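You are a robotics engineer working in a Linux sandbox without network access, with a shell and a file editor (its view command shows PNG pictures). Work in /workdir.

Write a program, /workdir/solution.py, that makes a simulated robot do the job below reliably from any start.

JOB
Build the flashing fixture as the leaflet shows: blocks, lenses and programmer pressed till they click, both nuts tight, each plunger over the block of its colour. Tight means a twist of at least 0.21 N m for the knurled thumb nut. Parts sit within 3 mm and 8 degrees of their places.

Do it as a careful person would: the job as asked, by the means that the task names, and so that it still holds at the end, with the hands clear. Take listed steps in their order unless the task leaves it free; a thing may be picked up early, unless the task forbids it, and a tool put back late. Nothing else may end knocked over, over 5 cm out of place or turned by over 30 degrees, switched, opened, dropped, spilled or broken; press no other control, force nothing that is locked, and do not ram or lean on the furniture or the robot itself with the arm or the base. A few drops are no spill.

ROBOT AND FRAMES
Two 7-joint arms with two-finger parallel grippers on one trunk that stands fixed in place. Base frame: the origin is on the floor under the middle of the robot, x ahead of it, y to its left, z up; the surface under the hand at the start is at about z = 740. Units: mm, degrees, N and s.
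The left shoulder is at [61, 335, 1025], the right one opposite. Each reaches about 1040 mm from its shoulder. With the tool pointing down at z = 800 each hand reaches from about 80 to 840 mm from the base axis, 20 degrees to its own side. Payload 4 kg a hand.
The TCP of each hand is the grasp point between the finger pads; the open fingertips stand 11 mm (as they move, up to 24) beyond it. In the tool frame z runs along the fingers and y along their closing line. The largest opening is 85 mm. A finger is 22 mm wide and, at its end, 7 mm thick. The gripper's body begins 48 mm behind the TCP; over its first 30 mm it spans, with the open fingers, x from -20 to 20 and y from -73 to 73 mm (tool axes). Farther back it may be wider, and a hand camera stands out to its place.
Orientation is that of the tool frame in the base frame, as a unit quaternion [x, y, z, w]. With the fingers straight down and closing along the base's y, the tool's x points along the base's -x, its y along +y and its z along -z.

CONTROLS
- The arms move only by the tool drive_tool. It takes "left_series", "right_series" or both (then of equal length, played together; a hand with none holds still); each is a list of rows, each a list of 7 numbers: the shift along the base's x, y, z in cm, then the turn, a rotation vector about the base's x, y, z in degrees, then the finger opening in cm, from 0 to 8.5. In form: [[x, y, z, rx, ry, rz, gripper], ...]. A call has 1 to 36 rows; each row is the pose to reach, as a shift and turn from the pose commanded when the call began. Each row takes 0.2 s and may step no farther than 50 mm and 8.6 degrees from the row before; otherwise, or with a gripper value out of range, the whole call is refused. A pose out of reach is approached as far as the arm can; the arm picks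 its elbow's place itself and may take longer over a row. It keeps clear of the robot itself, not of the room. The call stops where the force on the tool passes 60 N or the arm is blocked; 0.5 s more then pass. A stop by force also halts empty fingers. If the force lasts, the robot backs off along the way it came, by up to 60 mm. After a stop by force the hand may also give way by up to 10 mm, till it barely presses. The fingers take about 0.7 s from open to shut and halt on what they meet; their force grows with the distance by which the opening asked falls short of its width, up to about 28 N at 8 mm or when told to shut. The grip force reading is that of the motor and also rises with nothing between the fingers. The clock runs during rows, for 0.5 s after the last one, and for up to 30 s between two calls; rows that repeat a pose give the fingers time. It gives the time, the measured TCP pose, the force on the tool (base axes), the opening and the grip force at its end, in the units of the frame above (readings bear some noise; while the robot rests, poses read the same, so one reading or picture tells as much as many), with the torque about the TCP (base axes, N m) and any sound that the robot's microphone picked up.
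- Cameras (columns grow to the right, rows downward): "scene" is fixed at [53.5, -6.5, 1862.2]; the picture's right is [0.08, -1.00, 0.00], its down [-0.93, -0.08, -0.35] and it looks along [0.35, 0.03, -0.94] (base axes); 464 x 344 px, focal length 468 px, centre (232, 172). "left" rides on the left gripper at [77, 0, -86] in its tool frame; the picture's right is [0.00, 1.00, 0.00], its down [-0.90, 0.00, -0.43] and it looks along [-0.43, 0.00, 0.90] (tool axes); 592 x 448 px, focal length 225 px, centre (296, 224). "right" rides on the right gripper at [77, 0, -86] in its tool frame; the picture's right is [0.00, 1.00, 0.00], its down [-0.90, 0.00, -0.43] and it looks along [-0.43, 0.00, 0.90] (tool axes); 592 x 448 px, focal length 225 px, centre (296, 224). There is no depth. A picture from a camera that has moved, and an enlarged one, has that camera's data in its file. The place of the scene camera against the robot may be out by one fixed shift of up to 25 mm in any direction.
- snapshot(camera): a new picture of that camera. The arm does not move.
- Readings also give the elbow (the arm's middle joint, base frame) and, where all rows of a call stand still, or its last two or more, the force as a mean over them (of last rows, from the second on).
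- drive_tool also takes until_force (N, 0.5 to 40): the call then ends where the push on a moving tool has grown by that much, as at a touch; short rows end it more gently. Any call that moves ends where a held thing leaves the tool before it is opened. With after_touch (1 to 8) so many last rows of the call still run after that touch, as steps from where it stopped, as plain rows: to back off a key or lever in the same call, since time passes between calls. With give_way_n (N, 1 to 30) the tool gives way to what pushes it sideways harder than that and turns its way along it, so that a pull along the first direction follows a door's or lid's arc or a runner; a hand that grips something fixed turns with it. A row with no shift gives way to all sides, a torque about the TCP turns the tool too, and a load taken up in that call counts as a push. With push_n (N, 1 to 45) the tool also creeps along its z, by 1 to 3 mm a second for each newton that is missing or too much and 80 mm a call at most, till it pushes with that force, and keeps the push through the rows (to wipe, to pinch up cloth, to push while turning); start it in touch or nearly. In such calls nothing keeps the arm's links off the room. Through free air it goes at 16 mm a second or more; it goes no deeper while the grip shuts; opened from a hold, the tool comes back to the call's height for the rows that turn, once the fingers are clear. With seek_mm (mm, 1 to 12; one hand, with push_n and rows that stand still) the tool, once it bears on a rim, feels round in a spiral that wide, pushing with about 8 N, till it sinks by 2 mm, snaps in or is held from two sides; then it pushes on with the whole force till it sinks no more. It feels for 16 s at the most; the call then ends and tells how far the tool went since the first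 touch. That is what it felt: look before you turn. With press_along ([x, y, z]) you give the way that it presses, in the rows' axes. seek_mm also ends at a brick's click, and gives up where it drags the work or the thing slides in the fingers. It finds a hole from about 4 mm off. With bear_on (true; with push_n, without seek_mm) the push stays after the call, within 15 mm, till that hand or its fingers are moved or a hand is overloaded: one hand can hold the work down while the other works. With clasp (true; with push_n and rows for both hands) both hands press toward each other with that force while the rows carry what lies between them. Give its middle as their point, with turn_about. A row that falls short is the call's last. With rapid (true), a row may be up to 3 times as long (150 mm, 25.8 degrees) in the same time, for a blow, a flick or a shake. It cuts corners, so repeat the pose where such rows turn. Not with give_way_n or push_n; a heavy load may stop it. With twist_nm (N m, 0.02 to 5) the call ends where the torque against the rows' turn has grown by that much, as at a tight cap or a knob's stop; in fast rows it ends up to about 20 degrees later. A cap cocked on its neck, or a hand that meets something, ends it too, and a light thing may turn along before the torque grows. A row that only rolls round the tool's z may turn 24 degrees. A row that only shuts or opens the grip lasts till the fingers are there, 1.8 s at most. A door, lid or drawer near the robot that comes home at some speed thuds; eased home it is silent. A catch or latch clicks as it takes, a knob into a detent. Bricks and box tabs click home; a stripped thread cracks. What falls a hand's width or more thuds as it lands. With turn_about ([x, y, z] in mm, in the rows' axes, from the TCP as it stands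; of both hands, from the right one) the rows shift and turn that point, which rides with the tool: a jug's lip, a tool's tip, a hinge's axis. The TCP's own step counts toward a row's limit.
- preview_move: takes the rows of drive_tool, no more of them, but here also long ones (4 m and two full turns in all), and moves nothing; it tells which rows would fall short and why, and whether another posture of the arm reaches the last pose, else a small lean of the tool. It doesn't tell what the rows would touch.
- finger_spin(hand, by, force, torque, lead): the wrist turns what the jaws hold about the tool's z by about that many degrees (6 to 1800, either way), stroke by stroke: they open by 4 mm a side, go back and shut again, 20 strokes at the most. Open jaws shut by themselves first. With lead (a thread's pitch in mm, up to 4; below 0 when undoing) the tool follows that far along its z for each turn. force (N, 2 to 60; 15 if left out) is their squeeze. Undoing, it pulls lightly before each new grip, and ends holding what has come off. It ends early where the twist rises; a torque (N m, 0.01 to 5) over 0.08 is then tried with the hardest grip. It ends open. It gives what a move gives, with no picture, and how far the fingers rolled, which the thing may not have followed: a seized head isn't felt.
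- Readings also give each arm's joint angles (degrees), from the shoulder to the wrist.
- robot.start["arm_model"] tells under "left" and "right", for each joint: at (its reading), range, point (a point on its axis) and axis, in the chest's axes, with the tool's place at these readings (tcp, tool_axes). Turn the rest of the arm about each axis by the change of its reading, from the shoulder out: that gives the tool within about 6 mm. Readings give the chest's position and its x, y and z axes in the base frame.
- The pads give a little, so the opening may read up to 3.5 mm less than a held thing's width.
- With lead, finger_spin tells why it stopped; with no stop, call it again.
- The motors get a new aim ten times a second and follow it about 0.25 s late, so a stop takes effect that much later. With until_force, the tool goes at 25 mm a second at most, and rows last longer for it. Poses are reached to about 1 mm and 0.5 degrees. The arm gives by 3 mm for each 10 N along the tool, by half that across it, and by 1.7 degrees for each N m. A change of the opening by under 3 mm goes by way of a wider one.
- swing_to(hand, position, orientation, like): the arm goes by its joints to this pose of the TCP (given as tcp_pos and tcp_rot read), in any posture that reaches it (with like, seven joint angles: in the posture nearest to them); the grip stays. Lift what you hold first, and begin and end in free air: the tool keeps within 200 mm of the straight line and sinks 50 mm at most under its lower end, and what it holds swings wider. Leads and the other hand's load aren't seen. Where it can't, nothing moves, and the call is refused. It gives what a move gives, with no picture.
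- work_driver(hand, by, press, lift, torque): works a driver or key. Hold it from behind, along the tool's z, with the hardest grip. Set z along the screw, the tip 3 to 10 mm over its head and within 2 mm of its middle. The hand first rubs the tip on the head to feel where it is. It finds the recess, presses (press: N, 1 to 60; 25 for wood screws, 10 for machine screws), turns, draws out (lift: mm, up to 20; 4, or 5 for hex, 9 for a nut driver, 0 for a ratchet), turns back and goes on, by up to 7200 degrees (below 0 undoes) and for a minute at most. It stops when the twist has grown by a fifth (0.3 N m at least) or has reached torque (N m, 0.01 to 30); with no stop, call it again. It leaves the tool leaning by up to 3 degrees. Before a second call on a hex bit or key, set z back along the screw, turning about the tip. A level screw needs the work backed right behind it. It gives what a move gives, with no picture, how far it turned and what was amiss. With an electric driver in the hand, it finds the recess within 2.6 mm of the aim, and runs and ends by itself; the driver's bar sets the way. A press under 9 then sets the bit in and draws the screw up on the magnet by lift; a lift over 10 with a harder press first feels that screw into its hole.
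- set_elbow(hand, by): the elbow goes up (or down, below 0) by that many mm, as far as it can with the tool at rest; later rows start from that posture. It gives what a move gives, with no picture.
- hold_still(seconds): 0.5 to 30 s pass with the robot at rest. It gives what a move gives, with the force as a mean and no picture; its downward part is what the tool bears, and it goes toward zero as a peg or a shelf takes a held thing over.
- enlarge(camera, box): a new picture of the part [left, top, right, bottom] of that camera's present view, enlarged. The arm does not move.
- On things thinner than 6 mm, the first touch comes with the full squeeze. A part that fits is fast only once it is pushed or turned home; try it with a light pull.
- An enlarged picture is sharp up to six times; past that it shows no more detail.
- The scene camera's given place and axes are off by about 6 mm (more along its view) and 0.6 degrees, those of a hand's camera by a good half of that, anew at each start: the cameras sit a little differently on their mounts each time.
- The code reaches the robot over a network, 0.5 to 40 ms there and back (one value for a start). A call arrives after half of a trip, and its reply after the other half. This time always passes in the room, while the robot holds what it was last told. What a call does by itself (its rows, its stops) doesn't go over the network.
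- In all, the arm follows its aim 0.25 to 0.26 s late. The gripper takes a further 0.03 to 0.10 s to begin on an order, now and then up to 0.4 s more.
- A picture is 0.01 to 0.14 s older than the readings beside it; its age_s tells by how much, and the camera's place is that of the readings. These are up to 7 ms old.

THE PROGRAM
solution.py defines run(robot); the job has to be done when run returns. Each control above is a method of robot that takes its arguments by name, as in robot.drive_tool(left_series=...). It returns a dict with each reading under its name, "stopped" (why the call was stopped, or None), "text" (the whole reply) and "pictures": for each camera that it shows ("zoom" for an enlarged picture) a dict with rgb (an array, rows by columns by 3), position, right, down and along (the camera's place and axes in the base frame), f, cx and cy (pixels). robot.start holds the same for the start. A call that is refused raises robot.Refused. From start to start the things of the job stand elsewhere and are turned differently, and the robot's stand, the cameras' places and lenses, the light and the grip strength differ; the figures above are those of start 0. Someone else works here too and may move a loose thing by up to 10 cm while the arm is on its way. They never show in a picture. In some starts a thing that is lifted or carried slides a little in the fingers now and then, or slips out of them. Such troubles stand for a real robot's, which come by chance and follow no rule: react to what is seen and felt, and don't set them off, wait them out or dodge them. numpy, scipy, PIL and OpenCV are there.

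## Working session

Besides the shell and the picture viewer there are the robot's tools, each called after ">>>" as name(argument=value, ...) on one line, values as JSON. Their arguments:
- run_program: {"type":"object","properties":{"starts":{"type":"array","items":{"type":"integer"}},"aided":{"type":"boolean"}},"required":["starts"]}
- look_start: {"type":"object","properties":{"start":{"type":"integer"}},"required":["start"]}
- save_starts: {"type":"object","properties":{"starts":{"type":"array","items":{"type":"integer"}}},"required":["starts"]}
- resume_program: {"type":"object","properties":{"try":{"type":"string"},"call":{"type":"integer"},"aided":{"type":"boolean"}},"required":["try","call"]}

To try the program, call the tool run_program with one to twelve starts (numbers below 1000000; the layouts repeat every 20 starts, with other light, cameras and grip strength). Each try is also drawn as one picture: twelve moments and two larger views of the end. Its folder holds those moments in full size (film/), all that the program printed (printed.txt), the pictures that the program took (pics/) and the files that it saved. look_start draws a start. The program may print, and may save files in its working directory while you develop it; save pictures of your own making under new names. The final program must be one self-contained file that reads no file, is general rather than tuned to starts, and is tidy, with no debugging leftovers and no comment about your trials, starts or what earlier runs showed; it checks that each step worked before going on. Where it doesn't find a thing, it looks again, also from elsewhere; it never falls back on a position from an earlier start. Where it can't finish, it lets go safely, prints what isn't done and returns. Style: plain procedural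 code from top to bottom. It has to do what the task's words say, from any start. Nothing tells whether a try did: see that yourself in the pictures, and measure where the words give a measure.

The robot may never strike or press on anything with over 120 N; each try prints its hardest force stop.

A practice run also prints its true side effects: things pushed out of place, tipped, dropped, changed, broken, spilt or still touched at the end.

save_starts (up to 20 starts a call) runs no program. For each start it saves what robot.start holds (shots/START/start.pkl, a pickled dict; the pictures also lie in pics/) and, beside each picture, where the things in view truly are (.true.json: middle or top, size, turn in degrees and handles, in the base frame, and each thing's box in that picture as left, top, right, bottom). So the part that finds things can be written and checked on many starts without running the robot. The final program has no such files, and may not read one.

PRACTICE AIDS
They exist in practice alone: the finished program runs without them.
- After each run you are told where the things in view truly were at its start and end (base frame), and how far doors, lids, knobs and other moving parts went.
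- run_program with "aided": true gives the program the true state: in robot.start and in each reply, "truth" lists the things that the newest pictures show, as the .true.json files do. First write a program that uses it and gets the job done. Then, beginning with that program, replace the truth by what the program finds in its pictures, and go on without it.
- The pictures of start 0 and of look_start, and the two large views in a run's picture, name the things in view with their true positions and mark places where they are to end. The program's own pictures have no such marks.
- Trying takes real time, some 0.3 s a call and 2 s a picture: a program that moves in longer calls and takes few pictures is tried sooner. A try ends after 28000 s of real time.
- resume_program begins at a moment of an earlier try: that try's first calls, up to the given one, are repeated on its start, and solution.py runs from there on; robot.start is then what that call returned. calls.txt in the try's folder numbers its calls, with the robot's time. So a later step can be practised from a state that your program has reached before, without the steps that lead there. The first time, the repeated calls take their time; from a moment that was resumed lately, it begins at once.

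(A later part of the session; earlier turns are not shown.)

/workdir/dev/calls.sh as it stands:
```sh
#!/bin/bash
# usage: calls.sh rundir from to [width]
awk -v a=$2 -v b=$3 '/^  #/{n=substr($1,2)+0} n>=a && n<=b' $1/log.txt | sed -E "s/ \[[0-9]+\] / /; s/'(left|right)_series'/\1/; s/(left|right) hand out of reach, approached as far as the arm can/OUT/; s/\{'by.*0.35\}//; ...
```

```bash
cd /workdir; cat dev/known.py; cat dev/t_2.py | head -30; head -5 runs/015_start103/calls.txt; sed -n 370,380p runs/015_start103/calls.txt | cut -c1-200; grep -n "finger_spin\|finge" runs/015_start107/log.txt | head -12 | cut -c1-520
```

```text
KNOWN={0: {'poses': [[[0.00084, 1.0, 0.00028, 440.01496], [-1.0, 0.00084, -0.00062, 30.43097], [-0.00062, -0.00028, 1.0, 740.20176], [0.0, 0.0, 0.0, 1.0]], [[1.0, 0.00088, 5e-05, 405.15562], [-0.00088, 1.0, -4e-05, 323.98417], [-5e-05, 4e-05, 1.0, 739.89996], [0.0, 0.0, 0.0, 1.0]], [[1.0, -0.00112, 0.00051, 407.09915], [0.00112, 1.0, 1e-05, -264.82783], [-0.00051, -1e-05, 1.0, 739.76437], [0.0, 0.0, 0.0, 1.0]], [[0.99765, 0.06846, -4e-05, 734.50409], [-0.06846, 0.99765, -0.00011, 14.00377], [3e-05, 0.00011, 1.0, 740.00594], [0.0, 0.0, 0.0, 1.0]], [[-1.0, 0.00149, 0.00021, 404.8769], [-0.00149, -1.0, 8e-05, 387.31443], [0.00022, 8e-05, 1.0, 755.28291], [0.0, 0.0, 0.0, 1.0]], [[-1.0, 0.00174, 1e-05, 404.84756], [-0.00174, -1.0, -3e-05, 317.20579], [1e-05, -3e-05, 1.0, 755.92994], [0.0, 0.0, 0.0, 1.0]], [[-0.27511, -0.96141, -0.0001, 474.08576], [0.9614, -0.2751, 0.00524, -425.089], [-0.00507, 0.00134, 0.99999, 740.36495], [0.0, 0.0, 0.0, 1.0]], [[1.0, 1e-05, 0.00235, 227.3791], [-1e-05, 1.0, 0.0019, -37.37625], [-0.00235, -0.0019, 1.0, 739.79953], [0.0, 0.0, 0.0, 1.0]], [[1.0, 0.0, 0.002, 498.87598], [-0.0, 1.0, 1e-05, -126.93776], [-0.002, -1e-05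, 1.0, 739.49743], [0.0, 0.0, 0.0, 1.0]], [[0.37077, -0.92857, 0.01672, 344.05732], [0.92866, 0.3709, 0.00526, -206.90032], [-0.01108, 0.01358, 0.99985, 744.46189], [0.0, 0.0, 0.0, 1.0]], [[0.99354, -0.11326, -0.00695, 644.46899], [0.11318, 0.99352, -0.00995, -237.42897], [0.00803, 0.00909, 0.99993, 740.3723], [0.0, 0.0, 0.0, 1.0]], [[0.90942, -0.4157, 0.01245, 274.97605], [0.41571, 0.9095, 0.00228, -6.86156], [-0.01227, 0.0031, 0.99992, 740.20555], [0.0, 0.0, 0.0, 1.0]], [[0.1738, 0.18735, 0.9668, 361.19816], [-0.03364, 0.98229, -0.18431, -321.73355], [-0.98421, -0.00049, 0.17702, 754.16942], [0.0, 0.0, 0.0, 1.0]], [[0.07142, 0.92683, 0.36864, 542.26931], [-0.17938, 0.37549, -0.9093, -55.89509], [-0.98118, -0.00118, 0.19307, 750.6851], [0.0, 0.0, 0.0, 1.0]], [[-0.11315, 0.83671, 0.53582, 268.45253], [0.17452, 0.54764, -0.81831, -321.34171], [-0.97813, 0.00092, -0.20799, 756.59409], [0.0, 0.0, 0.0, 1.0]], [[1.0, 0.00012, 0.0018, 292.24852], [-0.00014, 0.99992, 0.01256, 112.38942], [-0.0018, -0.01256, 0.99992, 740.17055], [0.0, 0.0, 0.0, 1.0]], [[0.99997, 3e-05, 0.00711, 379.74937], [2e-05, 0.99998, -0.00701, 494.83415], [-0.00711, 0.00701, 0.99995, 739.29937], [0.0, 0.0, 0.0, 1.0]], [[0.99998, 2e-05, 0.00601, 562.19465], [0.0, 0.99999, -0.00414, -112.53806], [-0.00601, 0.00414, 0.99997, 740.11502], [0.0, 0.0, 0.0, 1.0]], [[0.99998, 4e-05, 0.00671, 296.5932], [-1e-05, 0.99999, -0.00367, -96.09594], [-0.00671, 0.00367, 0.99997, 740.13687], [0.0, 0.0, 0.0, 1.0]], [[0.99987, -3e-05, -0.01642, 592.36587], [-8e-05, 0.99998, -0.00642, -359.62391], [0.01642, 0.00642, 0.99984, 739.31469], [0.0, 0.0, 0.0, 1.0]], [[1.0, -0.0, 0.00292, 288.95389], [-0.0, 1.0, 0.00083, 66.44249], [-0.00292, -0.00083, 1.0, 739.88909], [0.0, 0.0, 0.0, 1.0]], None, [[0.99999, 0.0, 0.00385, 232.47585], [0.0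, 1.0, -0.00231, -379.49523], [-0.00385, 0.00231, 0.99999, 739.71718], [0.0, 0.0, 0.0, 1.0]], [[0.99999, -1e-05, 0.0041, 270.11255], [1e-05, 1.0, -9e-05, -455.30417], [-0.0041, 9e-05, 0.99999, 739.68244], [0.0, 0.0, 0.0, 1.0]]], 'left': {'mount': [[-0.003482, -0.903535, -0.4285, 76.637548], [0.999993, -0.003761, -0.000195, 2.671331], [-0.001436, -0.428498, 0.903542, -85.66527], [0.0, 0.0, 0.0, 1.0]], 'grey': [102.79429626464844, 111.43083190917969, 115.00721740722656]}, 'right': {'mount': [[0.001037, -0.901832, -0.432086, 76.473579], [0.999997, -3.6e-05, 0.002476, -0.939096], [-0.002248, -0.432088, 0.901829, -86.623822], [0.0, 0.0, 0.0, 1.0]], 'grey': [117.3988037109375, 128.5687713623047, 136.0186767578125]}, 'key': [[440.0, 30.0], [380.0, 495.0]]}, 1: {'poses': [[[0.00112, 1.0, 8e-05, 490.06755], [-1.0, 0.00112, 0.00031, 129.60967], [0.00031, -8e-05, 1.0, 740.35324], [0.0, 0.0, 0.0, 1.0]], [[0.99941, -0.03434, -7e-05, 450.14981], [0.03434, 0.99941, -0.00024, 442.15318], [8e-05, 0.00024, 1.0, 739.85726], [0.0, 0.0, 0.0, 1.0]], [[1.0, -0.00101, 0.00035, 457.11554], [0.00101, 1.0, 0.00013, -165.55322], [-0.00035, -0.00013, 1.0, 739.94899], [0.0, 0.0, 0.0, 1.0]], [[0.99999, 0.00442, -0.00104, 754.68697], [-0.00442, 0.99999, -7e-05, 48.95627], [0.00104, 8e-05, 1.0, 739.77323], [0.0, 0.0, 0.0, 1.0]], [[-0.99941, 0.03446, -0.00016, 447.92248], [-0.03446, -0.99941, -2e-05, 504.13249], [-0.00016, -1e-05, 1.0, 755.56229], [0.0, 0.0, 0.0, 1.0]], [[-0.99941, 0.0342, -1e-05, 450.52442], [-0.0342, -0.99941, -0.0001, 434.06372], [-2e-05, -0.0001, 1.0, 755.78148], [0.0, 0.0, 0.0, 1.0]], [[-0.06257, -0.99801, -0.00784, 518.68728], [0.99801, -0.0625, -0.00877, -232.90012], [0.00826, -0.00837, 0.99993, 744.73579], [0.0, 0.0, 0.0, 1.0]], [[0.99999, 2e-05, 0.00512, 576.41747], [-2e-05, 1.0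, 0.00052, -348.90518], [-0.00512, -0.00052, 0.99999, 740.02459], [0.0, 0.0, 0.0, 1.0]], [[0.99999, -1e-05, 0.00372, 289.85422], [-0.0, 1.0, 0.00269, -329.36381], [-0.00372, -0.00269, 0.99999, 739.72925], [0.0, 0.0, 0.0, 1.0]], [[0.00665, -0.99997, 0.00424, 345.04961], [0.99996, 0.00663, -0.0056, -60.66177], [0.00557, 0.00428, 0.99998, 744.04446], [0.0, 0.0, 0.0, 1.0]], [[0.89812, -0.43974, -0.00342, 516.20916], [0.43975, 0.8981, 0.0062, -351.63131], [0.00035, -0.00707, 0.99997, 740.80251], [0.0, 0.0, 0.0, 1.0]], [[0.98155, -0.19058, -0.01557, 764.28877], [0.19061, 0.98167, 0.00047, -221.08285], [0.01519, -0.00343, 0.99988, 741.01832], [0.0, 0.0, 0.0, 1.0]], [[-0.14456, 0.72251, -0.67608, 603.86539], [-0.15151, -0.69137, -0.70644, 12.79879], [-0.97783, 0.00031, 0.20941, 750.64371], [0.0, 0.0, 0.0, 1.0]], [[-0.08242, 0.89811, -0.43197, 354.04388], [-0.16492, -0.43976, -0.88284, 85.63723], [-0.98286, -0.00152, 0.18436, 750.814], [0.0, 0.0, 0.0, 1.0]], [[0.17031, -0.23225, 0.95763, 309.05899], [0.04007, 0.97266, 0.22876, -70.76559], [-0.98458, -0.00059, 0.17496, 754.38142], [0.0, 0.0, 0.0, 1.0]], [[0.99996, -6e-05, -0.00844, 610.00643], [9e-05, 0.99999, 0.0038, 104.62959], [0.00843, -0.0038, 0.99996, 739.65939], [0.0, 0.0, 0.0, 1.0]], [[0.99999, 0.00043, 0.00391, 400.21406], [-0.0004, 0.99998, -0.00653, 185.7198], [-0.00392, 0.00653, 0.99997, 739.86933], [0.0, 0.0, 0.0, 1.0]], [[1.0, 1e-05, -0.00198, 656.06406], [1e-05, 0.99994, 0.01089, -222.76386], [0.00198, -0.01089, 0.99994, 740.28068], [0.0, 0.0, 0.0, 1.0]], [[0.99984, 5e-05, 0.01766, 323.48211], [0.00011, 0.99996, -0.00878, -233.32935], [-0.01765, 0.00878, 0.99981, 744.43108], [0.0, 0.0, 0.0, 1.0]], [[1.0, 2e-05, -9e-05, 511.3147], [-2e-05, 1.0, -0.00166, -83.23463], [9e-05, 0.00166, 1.0, 744.58144], [0.0, 0.0, 0.0, 1.0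]], [[0.99999, 2e-05, -0.00463, 664.37656], [-3e-05, 1.0, -0.00187, 387.75318], [0.00463, 0.00187, 0.99999, 739.74785], [0.0, 0.0, 0.0, 1.0]], [[0.99996, 2e-05, 0.00944, 378.12084], [-2e-05, 1.0, -8e-05, 265.9826], [-0.00944, 8e-05, 0.99996, 740.2027], [0.0, 0.0, 0.0, 1.0]], [[0.99998, -3e-05, -0.00606, 356.12425], [-1e-05, 0.99997, -0.00735, -6.7976], [0.00606, 0.00735, 0.99995, 739.98356], [0.0, 0.0, 0.0, 1.0]], [[1.0, 1e-05, -0.00311, 446.94814], [-2e-05, 0.99999, -0.00459, -349.20142], [0.00311, 0.00459, 0.99998, 739.89936], [0.0, 0.0, 0.0, 1.0]]], 'left': {'mount': [[0.002158, -0.903403, -0.428787, 77.005474], [0.999994, 0.000825, 0.003295, -0.932952], [-0.002623, -0.428791, 0.9034, -89.666751], [0.0, 0.0, 0.0, 1.0]], 'grey': [133.9376220703125, 135.61199951171875, 129.39012145996094]}, 'right': {'mount': [[0.005701, -0.90457, -0.426287, 78.086246], [0.999984, 0.005139, 0.002468, 0.884358], [-4.1e-05, -0.426294, 0.904585, -86.282616], [0.0, 0.0, 0.0, 1.0]], 'grey': [123.393310546875, 126.17790222167969, 123.41191864013672]}, 'key': [[490.0, 130.0], [400.0, 186.0]]}, 2: {'poses': [[[-0.00162, 1.0, -0.00021, 439.73939], [-1.0, -0.00162, 3e-05, -19.48472], [3e-05, 0.00021, 1.0, 740.43839], [0.0, 0.0, 0.0, 1.0]], [[0.99069, 0.13612, 3e-05, 401.30262], [-0.13612, 0.99069, -0.00014, 301.31899], [-5e-05, 0.00014, 1.0, 740.06606], [0.0, 0.0, 0.0, 1.0]], [[1.0, 0.00093, 0.00047, 406.49928], [-0.00093, 1.0, 0.00021, -314.23804], [-0.00047, -0.00021, 1.0, 739.9043], [0.0, 0.0, 0.0, 1.0]], [[0.99997, 0.00788, -0.00023, 739.95683], [-0.00788, 0.99997, -0.00015, -73.22923], [0.00023, 0.00015, 1.0, 739.95619], [0.0, 0.0, 0.0, 1.0]], [[-0.99058, -0.13697, -0.00015, 409.46421], [0.13697, -0.99058, 2e-05, 362.45961], [-0.00015, -1e-05, 1.0, 755.53935], [0.0, 0.0, 0.0, 1.0]], [[-0.99043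, -0.13799, -3e-05, 399.89503], [0.13799, -0.99043, 3e-05, 293.18032], [-3e-05, 2e-05, 1.0, 755.84753], [0.0, 0.0, 0.0, 1.0]], [[-0.96585, -0.25868, 0.01452, 316.35073], [0.25878, -0.96592, 0.00524, -331.41556], [0.01267, 0.00882, 0.99988, 744.75522], [0.0, 0.0, 0.0, 1.0]], [[0.99999, -1e-05, 0.00402, 223.84673], [-0.0, 1.0, 0.00195, -342.91995], [-0.00402, -0.00195, 0.99999, 740.03208], [0.0, 0.0, 0.0, 1.0]], [[0.99998, -7e-05, 0.00587, 354.65186], [4e-05, 0.99999, 0.00444, -422.64212], [-0.00587, -0.00444, 0.99997, 743.78527], [0.0, 0.0, 0.0, 1.0]], [[0.29424, -0.95569, 0.00867, 297.81193], [0.95573, 0.29425, -0.00114, -289.31792], [-0.00146, 0.00863, 0.99996, 744.7763], [0.0, 0.0, 0.0, 1.0]], [[0.07218, -0.99738, -0.00467, 497.36094], [0.99734, 0.07213, 0.01036, -472.39586], [-0.00999, -0.00541, 0.99994, 740.45795], [0.0, 0.0, 0.0, 1.0]], [[0.99937, -0.02839, 0.02108, 584.59856], [0.02798, 0.99941, 0.01974, -476.95352], [-0.02163, -0.01914, 0.99958, 740.38467], [0.0, 0.0, 0.0, 1.0]], [[-0.08654, -0.8904, -0.44687, 288.92716], [0.16726, -0.45517, 0.87455, -40.0623], [-0.98211, 0.00094, 0.18832, 750.39012], [0.0, 0.0, 0.0, 1.0]], None, [[-0.05168, 0.9601, -0.27485, 583.09536], [-0.17518, -0.27967, -0.94398, -224.07871], [-0.98318, -0.00064, 0.18264, 751.08796], [0.0, 0.0, 0.0, 1.0]], [[0.99998, -1e-05, 0.00706, 320.81387], [9e-05, 0.99994, -0.01091, 62.12824], [-0.00705, 0.01091, 0.99992, 739.5471], [0.0, 0.0, 0.0, 1.0]], [[1.0, -4e-05, 0.0002, 242.57873], [4e-05, 0.99999, 0.00546, -31.85936], [-0.00021, -0.00546, 0.99999, 739.79072], [0.0, 0.0, 0.0, 1.0]], [[0.99989, -0.00125, 0.01507, 322.43959], [0.00076, 0.99946, 0.03285, -225.66162], [-0.01511, -0.03283, 0.99935, 743.90888], [0.0, 0.0, 0.0, 1.0]], [[0.99999, -2e-05, 0.0037, 469.76427], [3e-05, 1.0, -0.00276, -330.33128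], [-0.0037, 0.00276, 0.99999, 744.34537], [0.0, 0.0, 0.0, 1.0]], [[0.99994, 6e-05, 0.01067, 591.0643], [-4e-05, 1.0, -0.00209, -285.95858], [-0.01067, 0.00209, 0.99994, 740.13052], [0.0, 0.0, 0.0, 1.0]], [[0.99999, -1e-05, 0.00447, 550.43522], [0.0, 1.0, 0.00096, -32.18237], [-0.00447, -0.00096, 0.99999, 739.50237], [0.0, 0.0, 0.0, 1.0]], [[0.99992, -4e-05, 0.01285, 566.58395], [4e-05, 1.0, -0.00039, 148.86456], [-0.01285, 0.00039, 0.99992, 740.10245], [0.0, 0.0, 0.0, 1.0]], [[0.99998, -1e-05, 0.00599, 298.09028], [-1e-05, 0.99999, 0.0037, -521.51987], [-0.00599, -0.0037, 0.99998, 739.85309], [0.0, 0.0, 0.0, 1.0]], [[0.99994, -0.00011, 0.01099, 615.679], [3e-05, 0.99997, 0.00785, -397.60267], [-0.01099, -0.00785, 0.99991, 740.05467], [0.0, 0.0, 0.0, 1.0]]], 'left': {'mount': [[-0.000667, -0.902568, -0.430547, 71.84622], [0.999999, -0.000176, -0.001181, 0.058314], [0.000991, -0.430548, 0.902567, -85.337138], [0.0, 0.0, 0.0, 1.0]], 'grey': [140.42388916015625, 137.11196899414062, 132.35858154296875]}, 'right': {'mount': [[-0.000201, -0.899768, -0.436368, 79.989295], [0.999994, 0.001369, -0.003284, 0.919396], [0.003553, -0.436366, 0.899762, -84.609872], [0.0, 0.0, 0.0, 1.0]], 'grey': [156.32601928710938, 161.77362060546875, 159.27645874023438]}, 'key': [[440.0, -20.0], [321.0, 61.0]]}, 3: {'poses': [[[-0.00041, 1.0, 0.00021, 490.36687], [-1.0, -0.00041, -0.00013, 30.56424], [-0.00013, -0.00021, 1.0, 739.90038], [0.0, 0.0, 0.0, 1.0]], [[0.99998, -0.00647, -0.00022, 455.44711], [0.00647, 0.99998, -0.00014, 325.1449], [0.00023, 0.00014, 1.0, 739.99271], [0.0, 0.0, 0.0, 1.0]], [[1.0, 0.00168, 0.00013, 456.82529], [-0.00168, 1.0, 0.0001, -264.4461], [-0.00013, -0.00011, 1.0, 740.19284], [0.0, 0.0, 0.0, 1.0]], [[0.99904, 0.04388, -0.0005, 765.69922], [-0.04388, 0.99904, 3e-05, 96.33976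], [0.0005, -1e-05, 1.0, 739.89204], [0.0, 0.0, 0.0, 1.0]], [[-1.0, 0.0007, -0.00011, 454.93887], [-0.0007, -1.0, 6e-05, 387.41238], [-0.00011, 6e-05, 1.0, 756.00257], [0.0, 0.0, 0.0, 1.0]], [[0.99999, -0.00499, 6e-05, 454.59579], [0.00499, 0.99999, -2e-05, 317.47403], [-6e-05, 2e-05, 1.0, 756.18486], [0.0, 0.0, 0.0, 1.0]], [[0.01531, -0.99988, 0.00014, 456.22598], [0.99951, 0.0153, 0.02731, -178.20618], [-0.02731, -0.00028, 0.99963, 744.24533], [0.0, 0.0, 0.0, 1.0]], [[1.0, 6e-05, -0.0026, 589.43666], [-7e-05, 0.99999, -0.00425, -286.529], [0.0026, 0.00425, 0.99999, 743.96734], [0.0, 0.0, 0.0, 1.0]], [[0.99994, -3e-05, 0.01138, 615.05006], [5e-05, 1.0, -0.00136, -125.72983], [-0.01138, 0.00136, 0.99993, 739.433], [0.0, 0.0, 0.0, 1.0]], [[0.21893, -0.97564, 0.01375, 622.61913], [0.97556, 0.21914, 0.01594, -442.67588], [-0.01856, 0.00993, 0.99978, 740.19037], [0.0, 0.0, 0.0, 1.0]], [[0.18298, -0.9831, 0.00538, 280.4849], [0.98311, 0.18296, -0.00431, -185.99296], [0.00325, 0.00607, 0.99998, 740.24524], [0.0, 0.0, 0.0, 1.0]], [[0.70547, -0.70873, 0.00421, 518.36978], [0.70872, 0.70539, -0.01151, -191.1157], [0.00519, 0.01111, 0.99992, 744.75067], [0.0, 0.0, 0.0, 1.0]], [[0.10077, -0.83602, 0.53936, 656.56887], [0.15556, 0.54869, 0.82142, -204.15935], [-0.98267, 0.00112, 0.18534, 750.60154], [0.0, 0.0, 0.0, 1.0]], [[0.08718, -0.88766, 0.45217, 614.27064], [0.16621, 0.4605, 0.87196, 76.89549], [-0.98223, -0.00086, 0.18768, 750.81513], [0.0, 0.0, 0.0, 1.0]], [[-0.18918, 0.16478, -0.96802, 374.82074], [-0.03236, -0.98633, -0.16158, 7.05082], [-0.98141, 0.00076, 0.19192, 750.30634], [0.0, 0.0, 0.0, 1.0]], [[1.0, 1e-05, 0.00082, 600.23852], [-2e-05, 0.99993, 0.01201, 135.32846], [-0.00082, -0.01201, 0.99993, 740.04513], [0.0, 0.0, 0.0, 1.0]], [[1.0, 4e-05, 0.00293, 299.95443], [-5e-05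, 0.99999, 0.00352, 125.44736], [-0.00293, -0.00352, 0.99999, 739.92135], [0.0, 0.0, 0.0, 1.0]], [[0.99999, 3e-05, 0.00533, 318.12488], [-9e-05, 0.99994, 0.01139, -59.74816], [-0.00533, -0.01139, 0.99992, 739.97592], [0.0, 0.0, 0.0, 1.0]], [[1.0, -0.00013, 0.00179, 351.33044], [0.0001, 0.99991, 0.01309, 72.23876], [-0.00179, -0.01309, 0.99991, 740.0902], [0.0, 0.0, 0.0, 1.0]], [[0.99985, -3e-05, 0.01725, 495.70003], [-3e-05, 0.99999, 0.00338, -340.96792], [-0.01725, -0.00338, 0.99985, 743.99364], [0.0, 0.0, 0.0, 1.0]], [[1.0, -0.00011, -0.00232, 466.90474], [8e-05, 0.99992, -0.01299, 500.53154], [0.00232, 0.01299, 0.99991, 739.86255], [0.0, 0.0, 0.0, 1.0]], [[0.99997, 2e-05, 0.0079, 607.59051], [-4e-05, 1.0, 0.00254, 193.31292], [-0.0079, -0.00254, 0.99997, 739.40383], [0.0, 0.0, 0.0, 1.0]], [[0.99999, 0.0001, -0.00431, 392.03907], [-2e-05, 0.99983, 0.01867, -473.36904], [0.00431, -0.01867, 0.99982, 739.88632], [0.0, 0.0, 0.0, 1.0]], [[0.99998, 0.00012, -0.00628, 362.12023], [-6e-05, 0.99995, 0.01022, -415.52096], [0.00628, -0.01022, 0.99993, 739.90525], [0.0, 0.0, 0.0, 1.0]]], 'left': {'mount': [[-0.00195, -0.902619, -0.430436, 76.803001], [0.999996, -0.00088, -0.002683, 3.021901], [0.00< truncated 48792 characters >420.72174], [0.00746, 0.00602, 0.99995, 743.8928], [0.0, 0.0, 0.0, 1.0]], [[0.99998, 3e-05, -0.00586, 440.32407], [-3e-05, 1.0, -0.001, -311.81053], [0.00586, 0.001, 0.99998, 739.86545], [0.0, 0.0, 0.0, 1.0]], [[0.99998, -1e-05, -0.00642, 352.40225], [0.0, 1.0, -0.00153, 55.8166], [0.00642, 0.00153, 0.99998, 740.14751], [0.0, 0.0, 0.0, 1.0]], [[0.99999, 0.00028, 0.00475, 647.43466], [-0.00041, 0.99962, 0.02741, 77.8027], [-0.00474, -0.02741, 0.99961, 739.87394], [0.0, 0.0, 0.0, 1.0]], [[1.0, -0.0, -5e-05, 380.24392], [0.0, 0.99999, -0.00362, 280.44488], [5e-05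, 0.00362, 0.99999, 739.77213], [0.0, 0.0, 0.0, 1.0]], [[1.0, -1e-05, 0.00244, 507.04289], [1e-05, 1.0, 0.00167, 429.19444], [-0.00244, -0.00167, 1.0, 743.74632], [0.0, 0.0, 0.0, 1.0]], [[0.99995, 5e-05, -0.00983, 516.48718], [-4e-05, 1.0, 0.0012, -278.77765], [0.00983, -0.0012, 0.99995, 739.88541], [0.0, 0.0, 0.0, 1.0]], [[0.99997, 1e-05, -0.00713, 347.75917], [-3e-05, 1.0, -0.00264, 205.49023], [0.00713, 0.00264, 0.99997, 739.93931], [0.0, 0.0, 0.0, 1.0]]], 'left': {'mount': [[-0.001026, -0.9011, -0.433609, 77.951029], [0.999999, -0.001512, 0.000776, 0.922983], [-0.001354, -0.433608, 0.901101, -87.049001], [0.0, 0.0, 0.0, 1.0]], 'grey': [142.6041259765625, 154.34912109375, 156.24069213867188]}, 'right': {'mount': [[0.003446, -0.902607, -0.430452, 71.389909], [0.999988, 0.00461, -0.001661, -1.411782], [0.003483, -0.430441, 0.902612, -82.795957], [0.0, 0.0, 0.0, 1.0]], 'grey': [114.04423522949219, 126.94735717773438, 131.73121643066406]}, 'key': [[540.0, 180.0], [660.0, 421.0]]}, 17: {'poses': [[[0.00179, 1.0, 3e-05, 490.13826], [-1.0, 0.00179, -0.00069, 30.01414], [-0.00069, -3e-05, 1.0, 740.25601], [0.0, 0.0, 0.0, 1.0]], [[1.0, -0.00088, 2e-05, 454.59718], [0.00088, 1.0, -0.00013, 323.81114], [-2e-05, 0.00013, 1.0, 739.92604], [0.0, 0.0, 0.0, 1.0]], [[1.0, -0.002, 3e-05, 456.53219], [0.002, 1.0, 4e-05, -265.26153], [-3e-05, -4e-05, 1.0, 740.07193], [0.0, 0.0, 0.0, 1.0]], [[0.99997, -0.00805, -0.00017, 774.74935], [0.00805, 0.99997, -9e-05, 84.66589], [0.00017, 9e-05, 1.0, 740.00448], [0.0, 0.0, 0.0, 1.0]], [[1.0, -0.00073, -0.0002, 454.46305], [0.00073, 1.0, 0.00011, 386.99566], [0.0002, -0.00011, 1.0, 755.89547], [0.0, 0.0, 0.0, 1.0]], [[-1.0, 0.00278, -1e-05, 454.6471], [-0.00278, -1.0, -5e-05, 317.1184], [-1e-05, -5e-05, 1.0, 755.99672], [0.0, 0.0, 0.0, 1.0]], [[-0.04349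, -0.99897, 0.01256, 281.59484], [0.99904, -0.04355, -0.00482, -169.83652], [0.00536, 0.01234, 0.99991, 740.53972], [0.0, 0.0, 0.0, 1.0]], [[1.0, 0.0, 0.00225, 773.21908], [0.0, 1.0, -0.00138, -282.68577], [-0.00225, 0.00138, 1.0, 740.22449], [0.0, 0.0, 0.0, 1.0]], [[0.99999, 3e-05, -0.0052, 378.33214], [-1e-05, 0.99999, 0.00377, -137.46557], [0.0052, -0.00377, 0.99998, 739.83957], [0.0, 0.0, 0.0, 1.0]], [[0.8442, -0.53586, 0.01347, 272.82713], [0.5357, 0.84429, 0.01409, -298.1889], [-0.01892, -0.00468, 0.99981, 739.88369], [0.0, 0.0, 0.0, 1.0]], [[0.64608, -0.76318, 0.0117, 396.04987], [0.76326, 0.64608, -0.00393, -273.23305], [-0.00456, 0.01147, 0.99992, 744.84685], [0.0, 0.0, 0.0, 1.0]], [[0.82067, -0.57135, 0.00738, 621.58479], [0.5713, 0.8207, 0.00806, 1.62546], [-0.01066, -0.0024, 0.99994, 740.80192], [0.0, 0.0, 0.0, 1.0]], [[-0.05674, 0.95207, -0.30058, 643.79089], [-0.1764, -0.30589, -0.93558, -308.85635], [-0.98268, -6e-05, 0.1853, 750.56398], [0.0, 0.0, 0.0, 1.0]], [[-0.08816, -0.88757, -0.45216, 288.74013], [0.16817, -0.46067, 0.87149, 63.80729], [-0.98181, 0.00079, 0.18988, 751.07633], [0.0, 0.0, 0.0, 1.0]], None, [[1.0, 1e-05, 0.00061, 277.65323], [-0.0, 1.0, -0.00301, 300.44999], [-0.00061, 0.00301, 1.0, 739.75569], [0.0, 0.0, 0.0, 1.0]], [[0.99994, 0.0002, -0.01096, 633.8776], [-7e-05, 0.99993, 0.01223, 232.4285], [0.01096, -0.01223, 0.99987, 739.83712], [0.0, 0.0, 0.0, 1.0]], [[0.99993, -0.0, 0.01181, 377.98023], [0.00019, 0.99987, -0.01593, -13.19653], [-0.0118, 0.01593, 0.9998, 740.11109], [0.0, 0.0, 0.0, 1.0]], [[0.99988, -0.00021, 0.01548, 387.94023], [0.00043, 0.9999, -0.014, -194.83935], [-0.01548, 0.01401, 0.99978, 744.34193], [0.0, 0.0, 0.0, 1.0]], [[0.99999, 0.00011, -0.00432, 478.64976], [-9e-05, 0.99999, 0.00401, -356.86922], [0.00432, -0.00401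, 0.99998, 744.02259], [0.0, 0.0, 0.0, 1.0]], [[1.0, -3e-05, 0.0012, 436.95081], [2e-05, 0.99999, 0.00329, 265.94106], [-0.0012, -0.00329, 0.99999, 743.84373], [0.0, 0.0, 0.0, 1.0]], [[0.99999, 0.0, -0.00482, 319.97472], [1e-05, 1.0, 0.00206, 117.8832], [0.00482, -0.00206, 0.99999, 740.4348], [0.0, 0.0, 0.0, 1.0]], [[0.99997, -9e-05, 0.00711, 320.83791], [6e-05, 0.99999, 0.00539, -107.60831], [-0.00711, -0.00539, 0.99996, 739.76542], [0.0, 0.0, 0.0, 1.0]], [[0.9999, 0.00026, 0.01426, 607.22573], [-0.00013, 0.99996, -0.00912, -83.42799], [-0.01426, 0.00912, 0.99986, 740.12656], [0.0, 0.0, 0.0, 1.0]]], 'left': {'mount': [[-0.002408, -0.902929, -0.429782, 75.790975], [0.999994, -0.001068, -0.003358, 2.089256], [0.002573, -0.429788, 0.902926, -88.495518], [0.0, 0.0, 0.0, 1.0]], 'grey': [146.28689575195312, 145.3663787841797, 129.88623046875]}, 'right': {'mount': [[0.001269, -0.902427, -0.430841, 75.496416], [0.999949, 0.005444, -0.008458, 0.04417], [0.009978, -0.430808, 0.902388, -78.943463], [0.0, 0.0, 0.0, 1.0]], 'grey': [162.75726318359375, 163.58810424804688, 153.08059692382812]}, 'key': [[490.0, 30.0], [278.0, 301.0]]}, 18: {'poses': [[[-0.00272, 1.0, -0.00011, 490.2055], [-1.0, -0.00272, 0.0002, -19.53532], [0.0002, 0.00011, 1.0, 740.19969], [0.0, 0.0, 0.0, 1.0]], [[0.99871, -0.05071, -2e-05, 442.87762], [0.05071, 0.99871, 9e-05, 293.60346], [1e-05, -9e-05, 1.0, 739.8665], [0.0, 0.0, 0.0, 1.0]], [[0.99999, 0.00397, 0.0, 456.86746], [-0.00397, 0.99999, 6e-05, -313.69887], [-0.0, -6e-05, 1.0, 739.99174], [0.0, 0.0, 0.0, 1.0]], [[0.99947, -0.03258, -0.00026, 776.98477], [0.03258, 0.99947, 0.00019, 29.62906], [0.00026, -0.0002, 1.0, 739.94059], [0.0, 0.0, 0.0, 1.0]], [[-0.99898, 0.04512, -0.00026, 439.77634], [-0.04512, -0.99898, 7e-05, 354.26397], [-0.00025, 8e-05, 1.0, 755.66625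], [0.0, 0.0, 0.0, 1.0]], [[-0.99905, 0.04358, 1e-05, 442.68466], [-0.04358, -0.99905, -1e-05, 284.40578], [1e-05, -1e-05, 1.0, 756.12723], [0.0, 0.0, 0.0, 1.0]], [[0.73145, -0.68189, -0.00028, 652.44462], [0.68189, 0.73145, -0.00223, -254.02871], [0.00172, 0.00144, 1.0, 740.56222], [0.0, 0.0, 0.0, 1.0]], [[1.0, 1e-05, -0.0022, 292.12596], [-0.0, 0.99999, 0.0036, -64.07444], [0.0022, -0.0036, 0.99999, 739.9833], [0.0, 0.0, 0.0, 1.0]], [[1.0, 1e-05, 0.00068, 632.64427], [-1e-05, 1.0, 0.00292, -115.982], [-0.00068, -0.00292, 1.0, 739.88785], [0.0, 0.0, 0.0, 1.0]], [[0.19965, -0.97985, 0.00535, 359.26066], [0.97977, 0.19955, -0.01527, -212.46452], [0.0139, 0.0083, 0.99987, 744.06122], [0.0, 0.0, 0.0, 1.0]], [[0.93298, -0.35992, 0.00056, 362.0035], [0.35992, 0.93298, 0.00383, -471.5924], [-0.0019, -0.00337, 0.99999, 740.50454], [0.0, 0.0, 0.0, 1.0]], [[0.31207, -0.95, 0.01102, 561.18832], [0.95005, 0.31208, -0.00027, -213.13102], [-0.00318, 0.01055, 0.99994, 744.03], [0.0, 0.0, 0.0, 1.0]], [[-0.10687, 0.83635, 0.53767, 623.33644], [0.16542, 0.54819, -0.81983, -322.81565], [-0.98042, 0.00132, -0.19693, 752.57985], [0.0, 0.0, 0.0, 1.0]], [[-0.04831, -0.9666, -0.25169, 533.28974], [0.1785, -0.25628, 0.94998, -404.29709], [-0.98275, 0.00097, 0.18492, 754.56546], [0.0, 0.0, 0.0, 1.0]], [[-0.16625, 0.57993, 0.79753, 319.01051], [0.11858, 0.81467, -0.56767, -368.71771], [-0.97893, 0.0002, -0.20421, 756.10702], [0.0, 0.0, 0.0, 1.0]], [[0.99996, -0.00021, -0.00923, 291.52721], [0.00016, 0.99999, -0.00535, 112.38257], [0.00923, 0.00535, 0.99994, 740.36823], [0.0, 0.0, 0.0, 1.0]], [[1.0, -1e-05, 0.00165, 632.96133], [-0.0, 0.99998, 0.00664, -16.53815], [-0.00165, -0.00664, 0.99998, 740.6487], [0.0, 0.0, 0.0, 1.0]], [[0.99997, 6e-05, 0.00781, 288.80053], [6e-05, 0.99989, -0.01455, -151.26807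], [-0.00781, 0.01455, 0.99986, 740.31172], [0.0, 0.0, 0.0, 1.0]], [[0.99991, -0.00016, -0.01318, 476.26364], [8e-05, 0.99998, -0.00595, -393.47688], [0.01318, 0.00595, 0.9999, 743.87176], [0.0, 0.0, 0.0, 1.0]], [[0.99993, 6e-05, 0.01181, 372.83395], [-6e-05, 1.0, 0.0002, -54.8244], [-0.01181, -0.0002, 0.99993, 740.09737], [0.0, 0.0, 0.0, 1.0]], [[1.0, 2e-05, -0.00167, 286.29686], [-4e-05, 0.99997, -0.00721, -4.67512], [0.00167, 0.00721, 0.99997, 740.0673], [0.0, 0.0, 0.0, 1.0]], [[0.99988, -6e-05, 0.01523, 575.5295], [-5e-05, 0.99997, 0.00753, -91.95327], [-0.01523, -0.00753, 0.99986, 739.93002], [0.0, 0.0, 0.0, 1.0]], [[0.99999, -2e-05, -0.00406, 584.08968], [4e-05, 0.99999, 0.00502, -144.97774], [0.00406, -0.00502, 0.99998, 739.9723], [0.0, 0.0, 0.0, 1.0]], [[1.0, -1e-05, -0.00137, 278.91752], [0.0, 1.0, -0.00146, -243.46641], [0.00137, 0.00146, 1.0, 739.86008], [0.0, 0.0, 0.0, 1.0]]], 'left': {'mount': [[-0.005117, -0.9041, -0.427291, 76.15547], [0.999979, -0.006353, 0.001466, 0.297241], [-0.00404, -0.427275, 0.904113, -89.360708], [0.0, 0.0, 0.0, 1.0]], 'grey': [115.49293518066406, 122.36349487304688, 116.38372802734375]}, 'right': {'mount': [[0.002363, -0.903055, -0.429518, 75.954315], [0.999996, 0.00144, 0.002473, -3.138297], [-0.001615, -0.429522, 0.903055, -85.242364], [0.0, 0.0, 0.0, 1.0]], 'grey': [83.11517333984375, 88.4935302734375, 86.52068328857422]}, 'key': [[490.0, -20.0], [291.0, 112.0]]}, 19: {'poses': [[[0.00151, 1.0, 0.00042, 440.47864], [-1.0, 0.00151, 0.00047, 29.73015], [0.00047, -0.00042, 1.0, 739.95162], [0.0, 0.0, 0.0, 1.0]], [[1.0, -0.00206, -5e-05, 404.92027], [0.00206, 1.0, -9e-05, 323.08365], [5e-05, 9e-05, 1.0, 740.0174], [0.0, 0.0, 0.0, 1.0]], [[1.0, 3e-05, 0.00054, 407.4974], [-3e-05, 1.0, 0.0, -265.53795], [-0.00054, -0.0, 1.0, 739.87474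], [0.0, 0.0, 0.0, 1.0]], [[0.99785, -0.06559, -0.00014, 728.32985], [0.06559, 0.99785, -2e-05, 26.85006], [0.00014, 1e-05, 1.0, 739.98104], [0.0, 0.0, 0.0, 1.0]], [[1.0, -0.00077, 4e-05, 404.32999], [0.00077, 1.0, 6e-05, 386.38166], [-4e-05, -6e-05, 1.0, 755.7291], [0.0, 0.0, 0.0, 1.0]], [[-0.99999, 0.00372, -0.00012, 404.53349], [-0.00372, -0.99999, -1e-05, 316.63034], [-0.00012, -1e-05, 1.0, 756.10326], [0.0, 0.0, 0.0, 1.0]], [[0.80037, -0.59949, 0.00339, 239.74103], [0.59946, 0.80037, 0.00792, -48.18449], [-0.00746, -0.0043, 0.99996, 740.62074], [0.0, 0.0, 0.0, 1.0]], [[1.0, 1e-05, -0.00049, 529.85799], [-1e-05, 0.99999, -0.00367, 47.17732], [0.00049, 0.00367, 0.99999, 740.17432], [0.0, 0.0, 0.0, 1.0]], [[0.99998, 6e-05, 0.00691, 342.52658], [-0.0, 0.99996, -0.00921, 88.45448], [-0.00691, 0.00921, 0.99993, 739.69707], [0.0, 0.0, 0.0, 1.0]], [[0.98749, -0.15521, 0.0277, 314.16689], [0.15511, 0.98788, 0.00595, -443.72024], [-0.02828, -0.00158, 0.9996, 740.44891], [0.0, 0.0, 0.0, 1.0]], [[0.18113, -0.98345, 0.00479, 450.16469], [0.98332, 0.18102, -0.01789, -425.17319], [0.01672, 0.00795, 0.99983, 740.61996], [0.0, 0.0, 0.0, 1.0]], [[0.66587, -0.74606, -0.00339, 578.9102], [0.74599, 0.66573, 0.0172, -91.08591], [-0.01057, -0.01398, 0.99985, 740.8004], [0.0, 0.0, 0.0, 1.0]], [[0.1703, -0.02282, 0.98513, 352.43179], [0.00332, 0.99974, 0.02258, -277.5884], [-0.98539, -0.00058, 0.17034, 754.17801], [0.0, 0.0, 0.0, 1.0]], [[-0.18344, 0.02537, 0.9827, 257.27269], [0.00399, 0.99968, -0.02507, -281.59891], [-0.98302, -0.00068, -0.18348, 756.67078], [0.0, 0.0, 0.0, 1.0]], [[-0.0882, 0.87112, -0.48308, 309.46878], [-0.15599, -0.49107, -0.85704, -30.12118], [-0.98381, -0.00024, 0.1792, 750.5961], [0.0, 0.0, 0.0, 1.0]], [[0.99998, -4e-05, -0.00681, 583.27333], [8e-05, 0.99999, 0.00497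, 233.52897], [0.00681, -0.00497, 0.99996, 740.03176], [0.0, 0.0, 0.0, 1.0]], [[0.99997, -0.0, 0.00798, 394.0721], [-6e-05, 0.99997, 0.00757, 507.76706], [-0.00798, -0.00757, 0.99994, 739.67044], [0.0, 0.0, 0.0, 1.0]], [[0.99977, 0.00569, 0.02047, 566.59785], [-0.00384, 0.99597, -0.0896, -404.75397], [-0.0209, 0.0895, 0.99577, 741.151], [0.0, 0.0, 0.0, 1.0]], [[0.99999, -2e-05, 0.00486, 471.80668], [7e-05, 0.99994, -0.01079, -181.36257], [-0.00486, 0.01079, 0.99993, 744.21269], [0.0, 0.0, 0.0, 1.0]], [[1.0, 0.0, -0.00312, 453.85325], [-1e-05, 1.0, -0.00266, -265.24534], [0.00312, 0.00266, 0.99999, 743.92184], [0.0, 0.0, 0.0, 1.0]], [[0.99999, 3e-05, -0.00351, 532.39486], [-2e-05, 1.0, 0.00181, 186.47057], [0.00351, -0.00181, 0.99999, 740.32677], [0.0, 0.0, 0.0, 1.0]], [[0.99999, -4e-05, 0.00411, 353.92739], [2e-05, 0.99998, 0.00659, 274.01082], [-0.00411, -0.00659, 0.99997, 744.02726], [0.0, 0.0, 0.0, 1.0]], [[0.99998, 2e-05, 0.00622, 380.66922], [0.0, 0.99999, -0.00468, -366.16846], [-0.00622, 0.00468, 0.99997, 743.55297], [0.0, 0.0, 0.0, 1.0]], [[0.99995, 0.0, 0.01016, 234.23767], [7e-05, 0.99998, -0.00699, -160.52591], [-0.01016, 0.00699, 0.99992, 739.74375], [0.0, 0.0, 0.0, 1.0]]], 'left': {'mount': [[-0.001161, -0.901672, -0.432419, 79.153246], [0.999995, 0.000165, -0.00303, -0.744822], [0.002804, -0.43242, 0.901668, -88.061702], [0.0, 0.0, 0.0, 1.0]], 'grey': [129.30441284179688, 135.13963317871094, 132.6853485107422]}, 'right': {'mount': [[0.001224, -0.900008, -0.435871, 77.4595], [0.999997, 0.001973, -0.001266, -0.612345], [0.002, -0.435868, 0.900008, -90.471609], [0.0, 0.0, 0.0, 1.0]], 'grey': [146.50733947753906, 157.81858825683594, 161.999267578125]}, 'key': [[440.0, 30.0], [395.0, 509.0]]}}
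def recall(robot):
    T=robot.start['truth']
    k=[k for k in KNOWN.values() if k['key']==[T[0]['centre'][:2],T[3]['centre'][:2]]][0]
    for t,p in zip(things,k['poses']): t['pose']=None if p is None else np.array(p)
    for h in HANDS: robot_state[h].update(mount=np.array(k[h]['mount']),grey=np.float32(k[h]['grey']))
def run(robot):
    connect(robot); recall(robot)
    for hand in HANDS:
        drive(hand,straight(aim(hand),at_height(aim(hand),1060)))
    S=seats()
    which=[k for k in KNOWN if KNOWN[k]['key']==[robot.start['truth'][0]['centre'][:2],robot.start['truth'][3]['centre'][:2]]][0]
    for k,seat in enumerate(S):
        if which in (19,14,16) and k in (0,1,2,3,4,5,9,10,11): continue
        if which==5 and k==3: continue
        ok=assemble(seat); log('DONE',k,ok,_N[0])
        if not ok:
            print('failed',k,seat['kind'])
            if any(robot_state[h]['held'] for h in HANDS) or k in (6,7,8,12,13,14): return
1 0.9 s drive_tool
2 1.7 s drive_tool
3 6.6 s drive_tool
4 9.7 s drive_tool
5 15.7 s drive_tool
370 633.8 s drive_tool
371 636.9 s drive_tool
372 639.3 s drive_tool
373 640.4 s drive_tool
374 641.7 s drive_tool
375 642.7 s hold_still
376 642.8 s enlarge
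377 649.8 s drive_tool
378 653.1 s drive_tool
379 654.1 s hold_still
380 654.2 s enlarge
557:  #470 814.9 [1136] finge {'by': 1800, 'lead': 1.25, 'torque': 0.35} [640.2, 194.8, 869.6] F[-0.9, -0.3, 0.5] g45.0/0.1 j[-147, -54, -132, 67, -38, 74, 175] fingers rolled: 870.0 strokes: 6
560:  #472 881.9 [1273] finge {'by': 1800, 'lead': 1.25, 'torque': 0.35} [639.2, 195.0, 864.3] F[-0.3, 0.4, 0.3] g44.5/0.0 j[-149, -54, -135, 66, -37, 74, 175] fingers rolled: 870.0 strokes: 6
563:  #474 941.8 [1405] finge {'by': 1800, 'lead': 1.25, 'torque': 0.35} [639.7, 195.5, 866.1] F[-1.0, 0.0, -0.1] g44.5/0.0 j[-142, -62, -111, 66, -56, 84, 88] fingers rolled: 506.0 strokes: 7
```

```bash
cd /workdir; bash dev/calls.sh runs/015_start103 376 420 260 | head -90
```

```text
 #377 649.8 drive {left: 29} [290.7 658.7 1054.9] F[-0.3 -0.4 -0.6] g35.5/0.1
 #378 653.1 drive {right: 14} [393.0 -474.4 832.6] F[0.5 0.5 -0.3] g45.9/0.0
 pic 96 (call 380)
PICK nut [-0.08 -0.81 0. 0. -0. -0.01] 0.96 T[ 0. -0.4 0.5] yaw -0.0/20.0 tilt 0.0/0
 #381 657.5 drive {right: 14 uf: 6} [391.3 -473.0 767.7] F[1.4 0.5 1.0] g45.9/0.0
 #382 658.9 drive {right: 2} [391.3 -473.2 767.9] F[0.0 -0.7 0.2] g29.9/38.6
 pic 97 (call 384)
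GRIP nut [-0.44 0.03 -0.04 -0.02 -0.01 0. ] 0.92
 #385 661.2 drive {right: 4} [390.8 -473.0 833.2] F[-0.6 0.5 -0.2] g29.9/38.9
 #386 665.9 drive {right: 20} [486.6 146.9 892.8] F[0.7 -0.3 -0.4] g29.9/38.9
 pic 98 (call 388)
HAND nut [-0. 0.01 -0.03] 0.79 T[ 0.4 0.5 -0.4] yaw -124.9/92.0 tilt 0.4/1
 pic 99 (call 389)
HOST [-0.61 -0.41 -0.15] (0.61 np.float64(0.18)) T[-0.3 -0. 0. ] yaw -90.1/-90.0 tilt 0.0/0
 #390 667.7 drive {right: 1} [488.9 145.5 895.2] F[-0.2 -0.6 0.7] g29.9/39.1
 #391 668.6 drive {right: 2 uf: 6} [489.3 144.5 890.1] F[0.8 1.3 -0.8] g29.9/38.9
ENTER [-0.35 -0.21 1.23 0.34 -0.04 0.17]
 #392 671.8 drive {right: 13 uf: 7} [490.3 144.9 878.1] F[-2.5 -0.4 0.4] g29.9/38.6
FEED 12.22 [-2.5 -0.4 0.4]
 #393 672.5 drive {right: 1 uf: 7} [490.2 144.8 877.6] F[-0.4 -0.9 -1.0] g29.9/38.8
 #394 673.4 drive {right: 2 uf: 8} [489.6 145.0 873.1] F[0.2 -0.5 0.7] g29.9/38.9
FEED 7.22 [ 0.2 -0.5 0.7]
HOME True [-0.05 0.29 7.23 -0.03 0.16 0.06] [ 0.2 -0.5 0.7]
 #395 735.5 finge [490.0 145.2 870.8] F[-0.4 0.5 -0.2] g44.2/0.1 fingers rolled: 900.0 strokes: 6
SPIN [ 0.35 0.49 4.93 0.08 -0.28 179.96] 900.0 None None
 #396 737.9 drive {right: 22} [489.8 143.8 870.2] F[0.2 0.3 -0.1] g43.9/0.0 OUT: row 5 (row 5: joint 7 at its end (1 is at the shoulder); short by 0.0 mm and 3.0 degrees)
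 #397 755.0 finge [486.7 141.6 868.7] F[0.3 0.5 0.9] g0.4/31.2 fingers rolled: 0.0 strokes: 0
SPIN [ -2.95 -3.11 2.83 0.27 0.04 -34.57] 0.0 the grip shut on nothing None
 #398 756.6 drive {right: 3} [487.6 141.9 868.8] F[-0.5 0.0 -0.2] g36.9/0.0
 #399 757.9 drive {right: 4} [487.0 142.0 933.3] F[-0.4 -0.1 0.2] g36.9/0.1
 pic 100 (call 401)
END nut [ 0.26 0.22 -1.79 -0.02 0.04 -0. ] [0.18 0.13 0.13 0.12 0.15 0.12 0.11] T[-21.9 -3.8 -6.3] yaw -90.1/-116.0 tilt 0.0/0
LOSE nut [[490. 145. 838.]] T[-22.1 -4. -4.5] yaw 0.0/-116.0 tilt 0.0/0
 #402 765.2 drive {right: 27} [289.2 -661.6 1055.5] F[0.5 0.0 0.5] g36.9/0.0
 #403 769.2 drive {left: 17} [421.4 172.3 1004.9] F[-0.1 -0.2 -0.3] g35.5/0.2
 pic 101 (call 405)
LOSE blue plunger [[387. 9. 748.]] T[ -0.2 -9.4 -12.6] yaw 0.0/-59.0 tilt 0.0/79
 #406 774.1 drive {left: 13} [526.3 248.6 876.2] F[-0.7 0.9 0.3] g35.5/0.0
 pic 102 (call 408)
 #409 777.3 drive {left: 8} [561.2 276.2 858.7] F[-0.1 0.6 0.1] g35.5/0.1
 #410 779.3 set_e {'by': 200} [561.3 276.3 859.0] F[1.1 -0.3 -0.3] g35.5/0.0 OUT: row 1
 pic 103 (call 412)
INSPECT nut 2 False
 #413 783.4 drive {left: 8} [574.9 168.1 871.9] F[-0.5 -0.3 0.7] g35.5/0.0
 pic 104 (call 415)
 #416 786.6 drive {left: 8} [553.3 126.5 883.5] F[-0.8 0.6 -0.2] g35.5/0.1
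 pic 105 (call 418)
INSPECT nut 2 (np.float64(0.42) np.float64(91.57) 'T[154.1 -47.5 -79. ] yaw 107.8/-116.0 tilt 91.6/0')
SEARCH nut True
 #419 792.0 drive {left: 12} [393.7 99.7 879.2] F[-0.4 0.2 0.2] g35.5/0.0
 pic 106 (call 421)
```

```bash
cd /workdir; mv dev/known.py dev/src_old1/known_BIG_do_not_cat.py; for s in 107 110 105 118; do echo == $s; grep -E "^  #.* finge|^END nut" runs/015_start$s/log.txt | head -9 | sed -E "s/\{'by.*0.35\}//; s/ +/ /g" | cut -c1-330; done
```

```text
== 107
 #470 814.9 [1136] finge [640.2, 194.8, 869.6] F[-0.9, -0.3, 0.5] g45.0/0.1 j[-147, -54, -132, 67, -38, 74, 175] fingers rolled: 870.0 strokes: 6
 #472 881.9 [1273] finge [639.2, 195.0, 864.3] F[-0.3, 0.4, 0.3] g44.5/0.0 j[-149, -54, -135, 66, -37, 74, 175] fingers rolled: 870.0 strokes: 6
 #474 941.8 [1405] finge [639.7, 195.5, 866.1] F[-1.0, 0.0, -0.1] g44.5/0.0 j[-142, -62, -111, 66, -56, 84, 88] fingers rolled: 506.0 strokes: 7
END nut [-0.17 0.16 -0.04 -0.04 -0.04 -0. ] [0.99 0.99 0.99 0.47 0.46 0.44 0.17] T[0.2 0.2 0.5] yaw -90.0/71.0 tilt 0.0/0
== 110
 #547 955.2 [1327] finge [489.5, 246.4, 868.5] F[-0.1, -0.2, -0.5] g43.9/0.0 j[-26, 46, -62, 101, 46, 63, 176] fingers rolled: 940.0 strokes: 6
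 #549 1028.3 [1469] finge [489.7, 245.1, 865.6] F[-0.5, -0.2, 0.1] g43.9/0.0 j[-30, 53, -73, 103, 55, 68, 175] fingers rolled: 880.0 strokes: 6
 #551 1080.9 [1564] finge [489.4, 245.2, 862.6] F[0.3, -0.3, 0.4] g44.7/0.1 j[-10, 34, -30, 103, 22, 49, 12] fingers rolled: 378.0 strokes: 5
END nut [ 0.28 -0.08 0.09 0.02 0.06 -0. ] [0.96 0.96 0.47 0.45 0.45 0.13 0.13] T[-0.1 -0.6 0.3] yaw -89.9/1.0 tilt 0.1/0
== 105
 #419 769.7 [1117] finge [490.1, 245.0, 870.4] F[-1.0, -0.6, -1.2] g45.3/0.0 j[-26, 44, -59, 102, 43, 60, 175] fingers rolled: 930.0 strokes: 6
 #421 831.1 [1221] finge [489.7, 245.6, 867.9] F[-0.3, 0.7, -0.2] g45.3/0.0 j[-30, 53, -74, 102, 55, 69, 175] fingers rolled: 700.0 strokes: 5
 #423 893.9 [1358] finge [490.1, 245.1, 867.7] F[-0.8, 0.5, 1.0] g44.4/0.1 j[-30, 53, -73, 102, 54, 69, 175] fingers rolled: 700.0 strokes: 5
 #425 975.8 [1501] finge [490.4, 246.0, 867.6] F[0.3, 0.2, 0.6] g45.0/0.1 j[-19, 38, -45, 102, 32, 53, 85] fingers rolled: 409.0 strokes: 9
 #427 1054.2 [1650] finge [490.3, 244.6, 869.9] F[-0.1, 0.0, 0.2] g45.4/0.0 j[-26, 45, -61, 102, 45, 61, 173] fingers rolled: 930.0 strokes: 7
 #429 1118.4 [1763] finge [489.8, 245.1, 871.7] F[-0.2, 0.3, 0.7] g44.9/0.1 j[-30, 52, -72, 102, 53, 68, 176] fingers rolled: 580.0 strokes: 6
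 #431 1187.2 [1879] finge [489.4, 245.1, 877.6] F[0.5, -0.5, 0.4] g7.5/25.1 j[-25, 43, -60, 102, 43, 60, 101] fingers rolled: 411.0 strokes: 6
END nut [ 0.06 -0.04 -0.26 0.03 0. -0. ] [0.93 0.94 0.4 0.42 0.38 0.38 0.2 ] T[-0.3 0. 0.1] yaw -90.0/100.0 tilt 0.1/0
== 118
 #414 792.7 [1147] finge [489.3, 94.6, 869.1] F[0.3, 0.5, 0.0] g44.3/0.0 j[61, 52, 36, 66, -29, 71, -168] fingers rolled: 900.0 strokes: 6
 #416 812.5 [1179] finge [483.2, 94.7, 864.7] F[-0.2, 0.2, 0.5] g0.2/17.3 j[74, 67, 79, 67, -64, 90, 1] fingers rolled: 0.0 strokes: 0
END nut [ 0. -0.73 0.95 0.08 -0.01 0. ] [0.26 0.22 0.23 0.21 0.17 0.16 0.1 ] T[-20.3 -4.4 -3.5] yaw -90.0/-79.0 tilt 0.1/0
```

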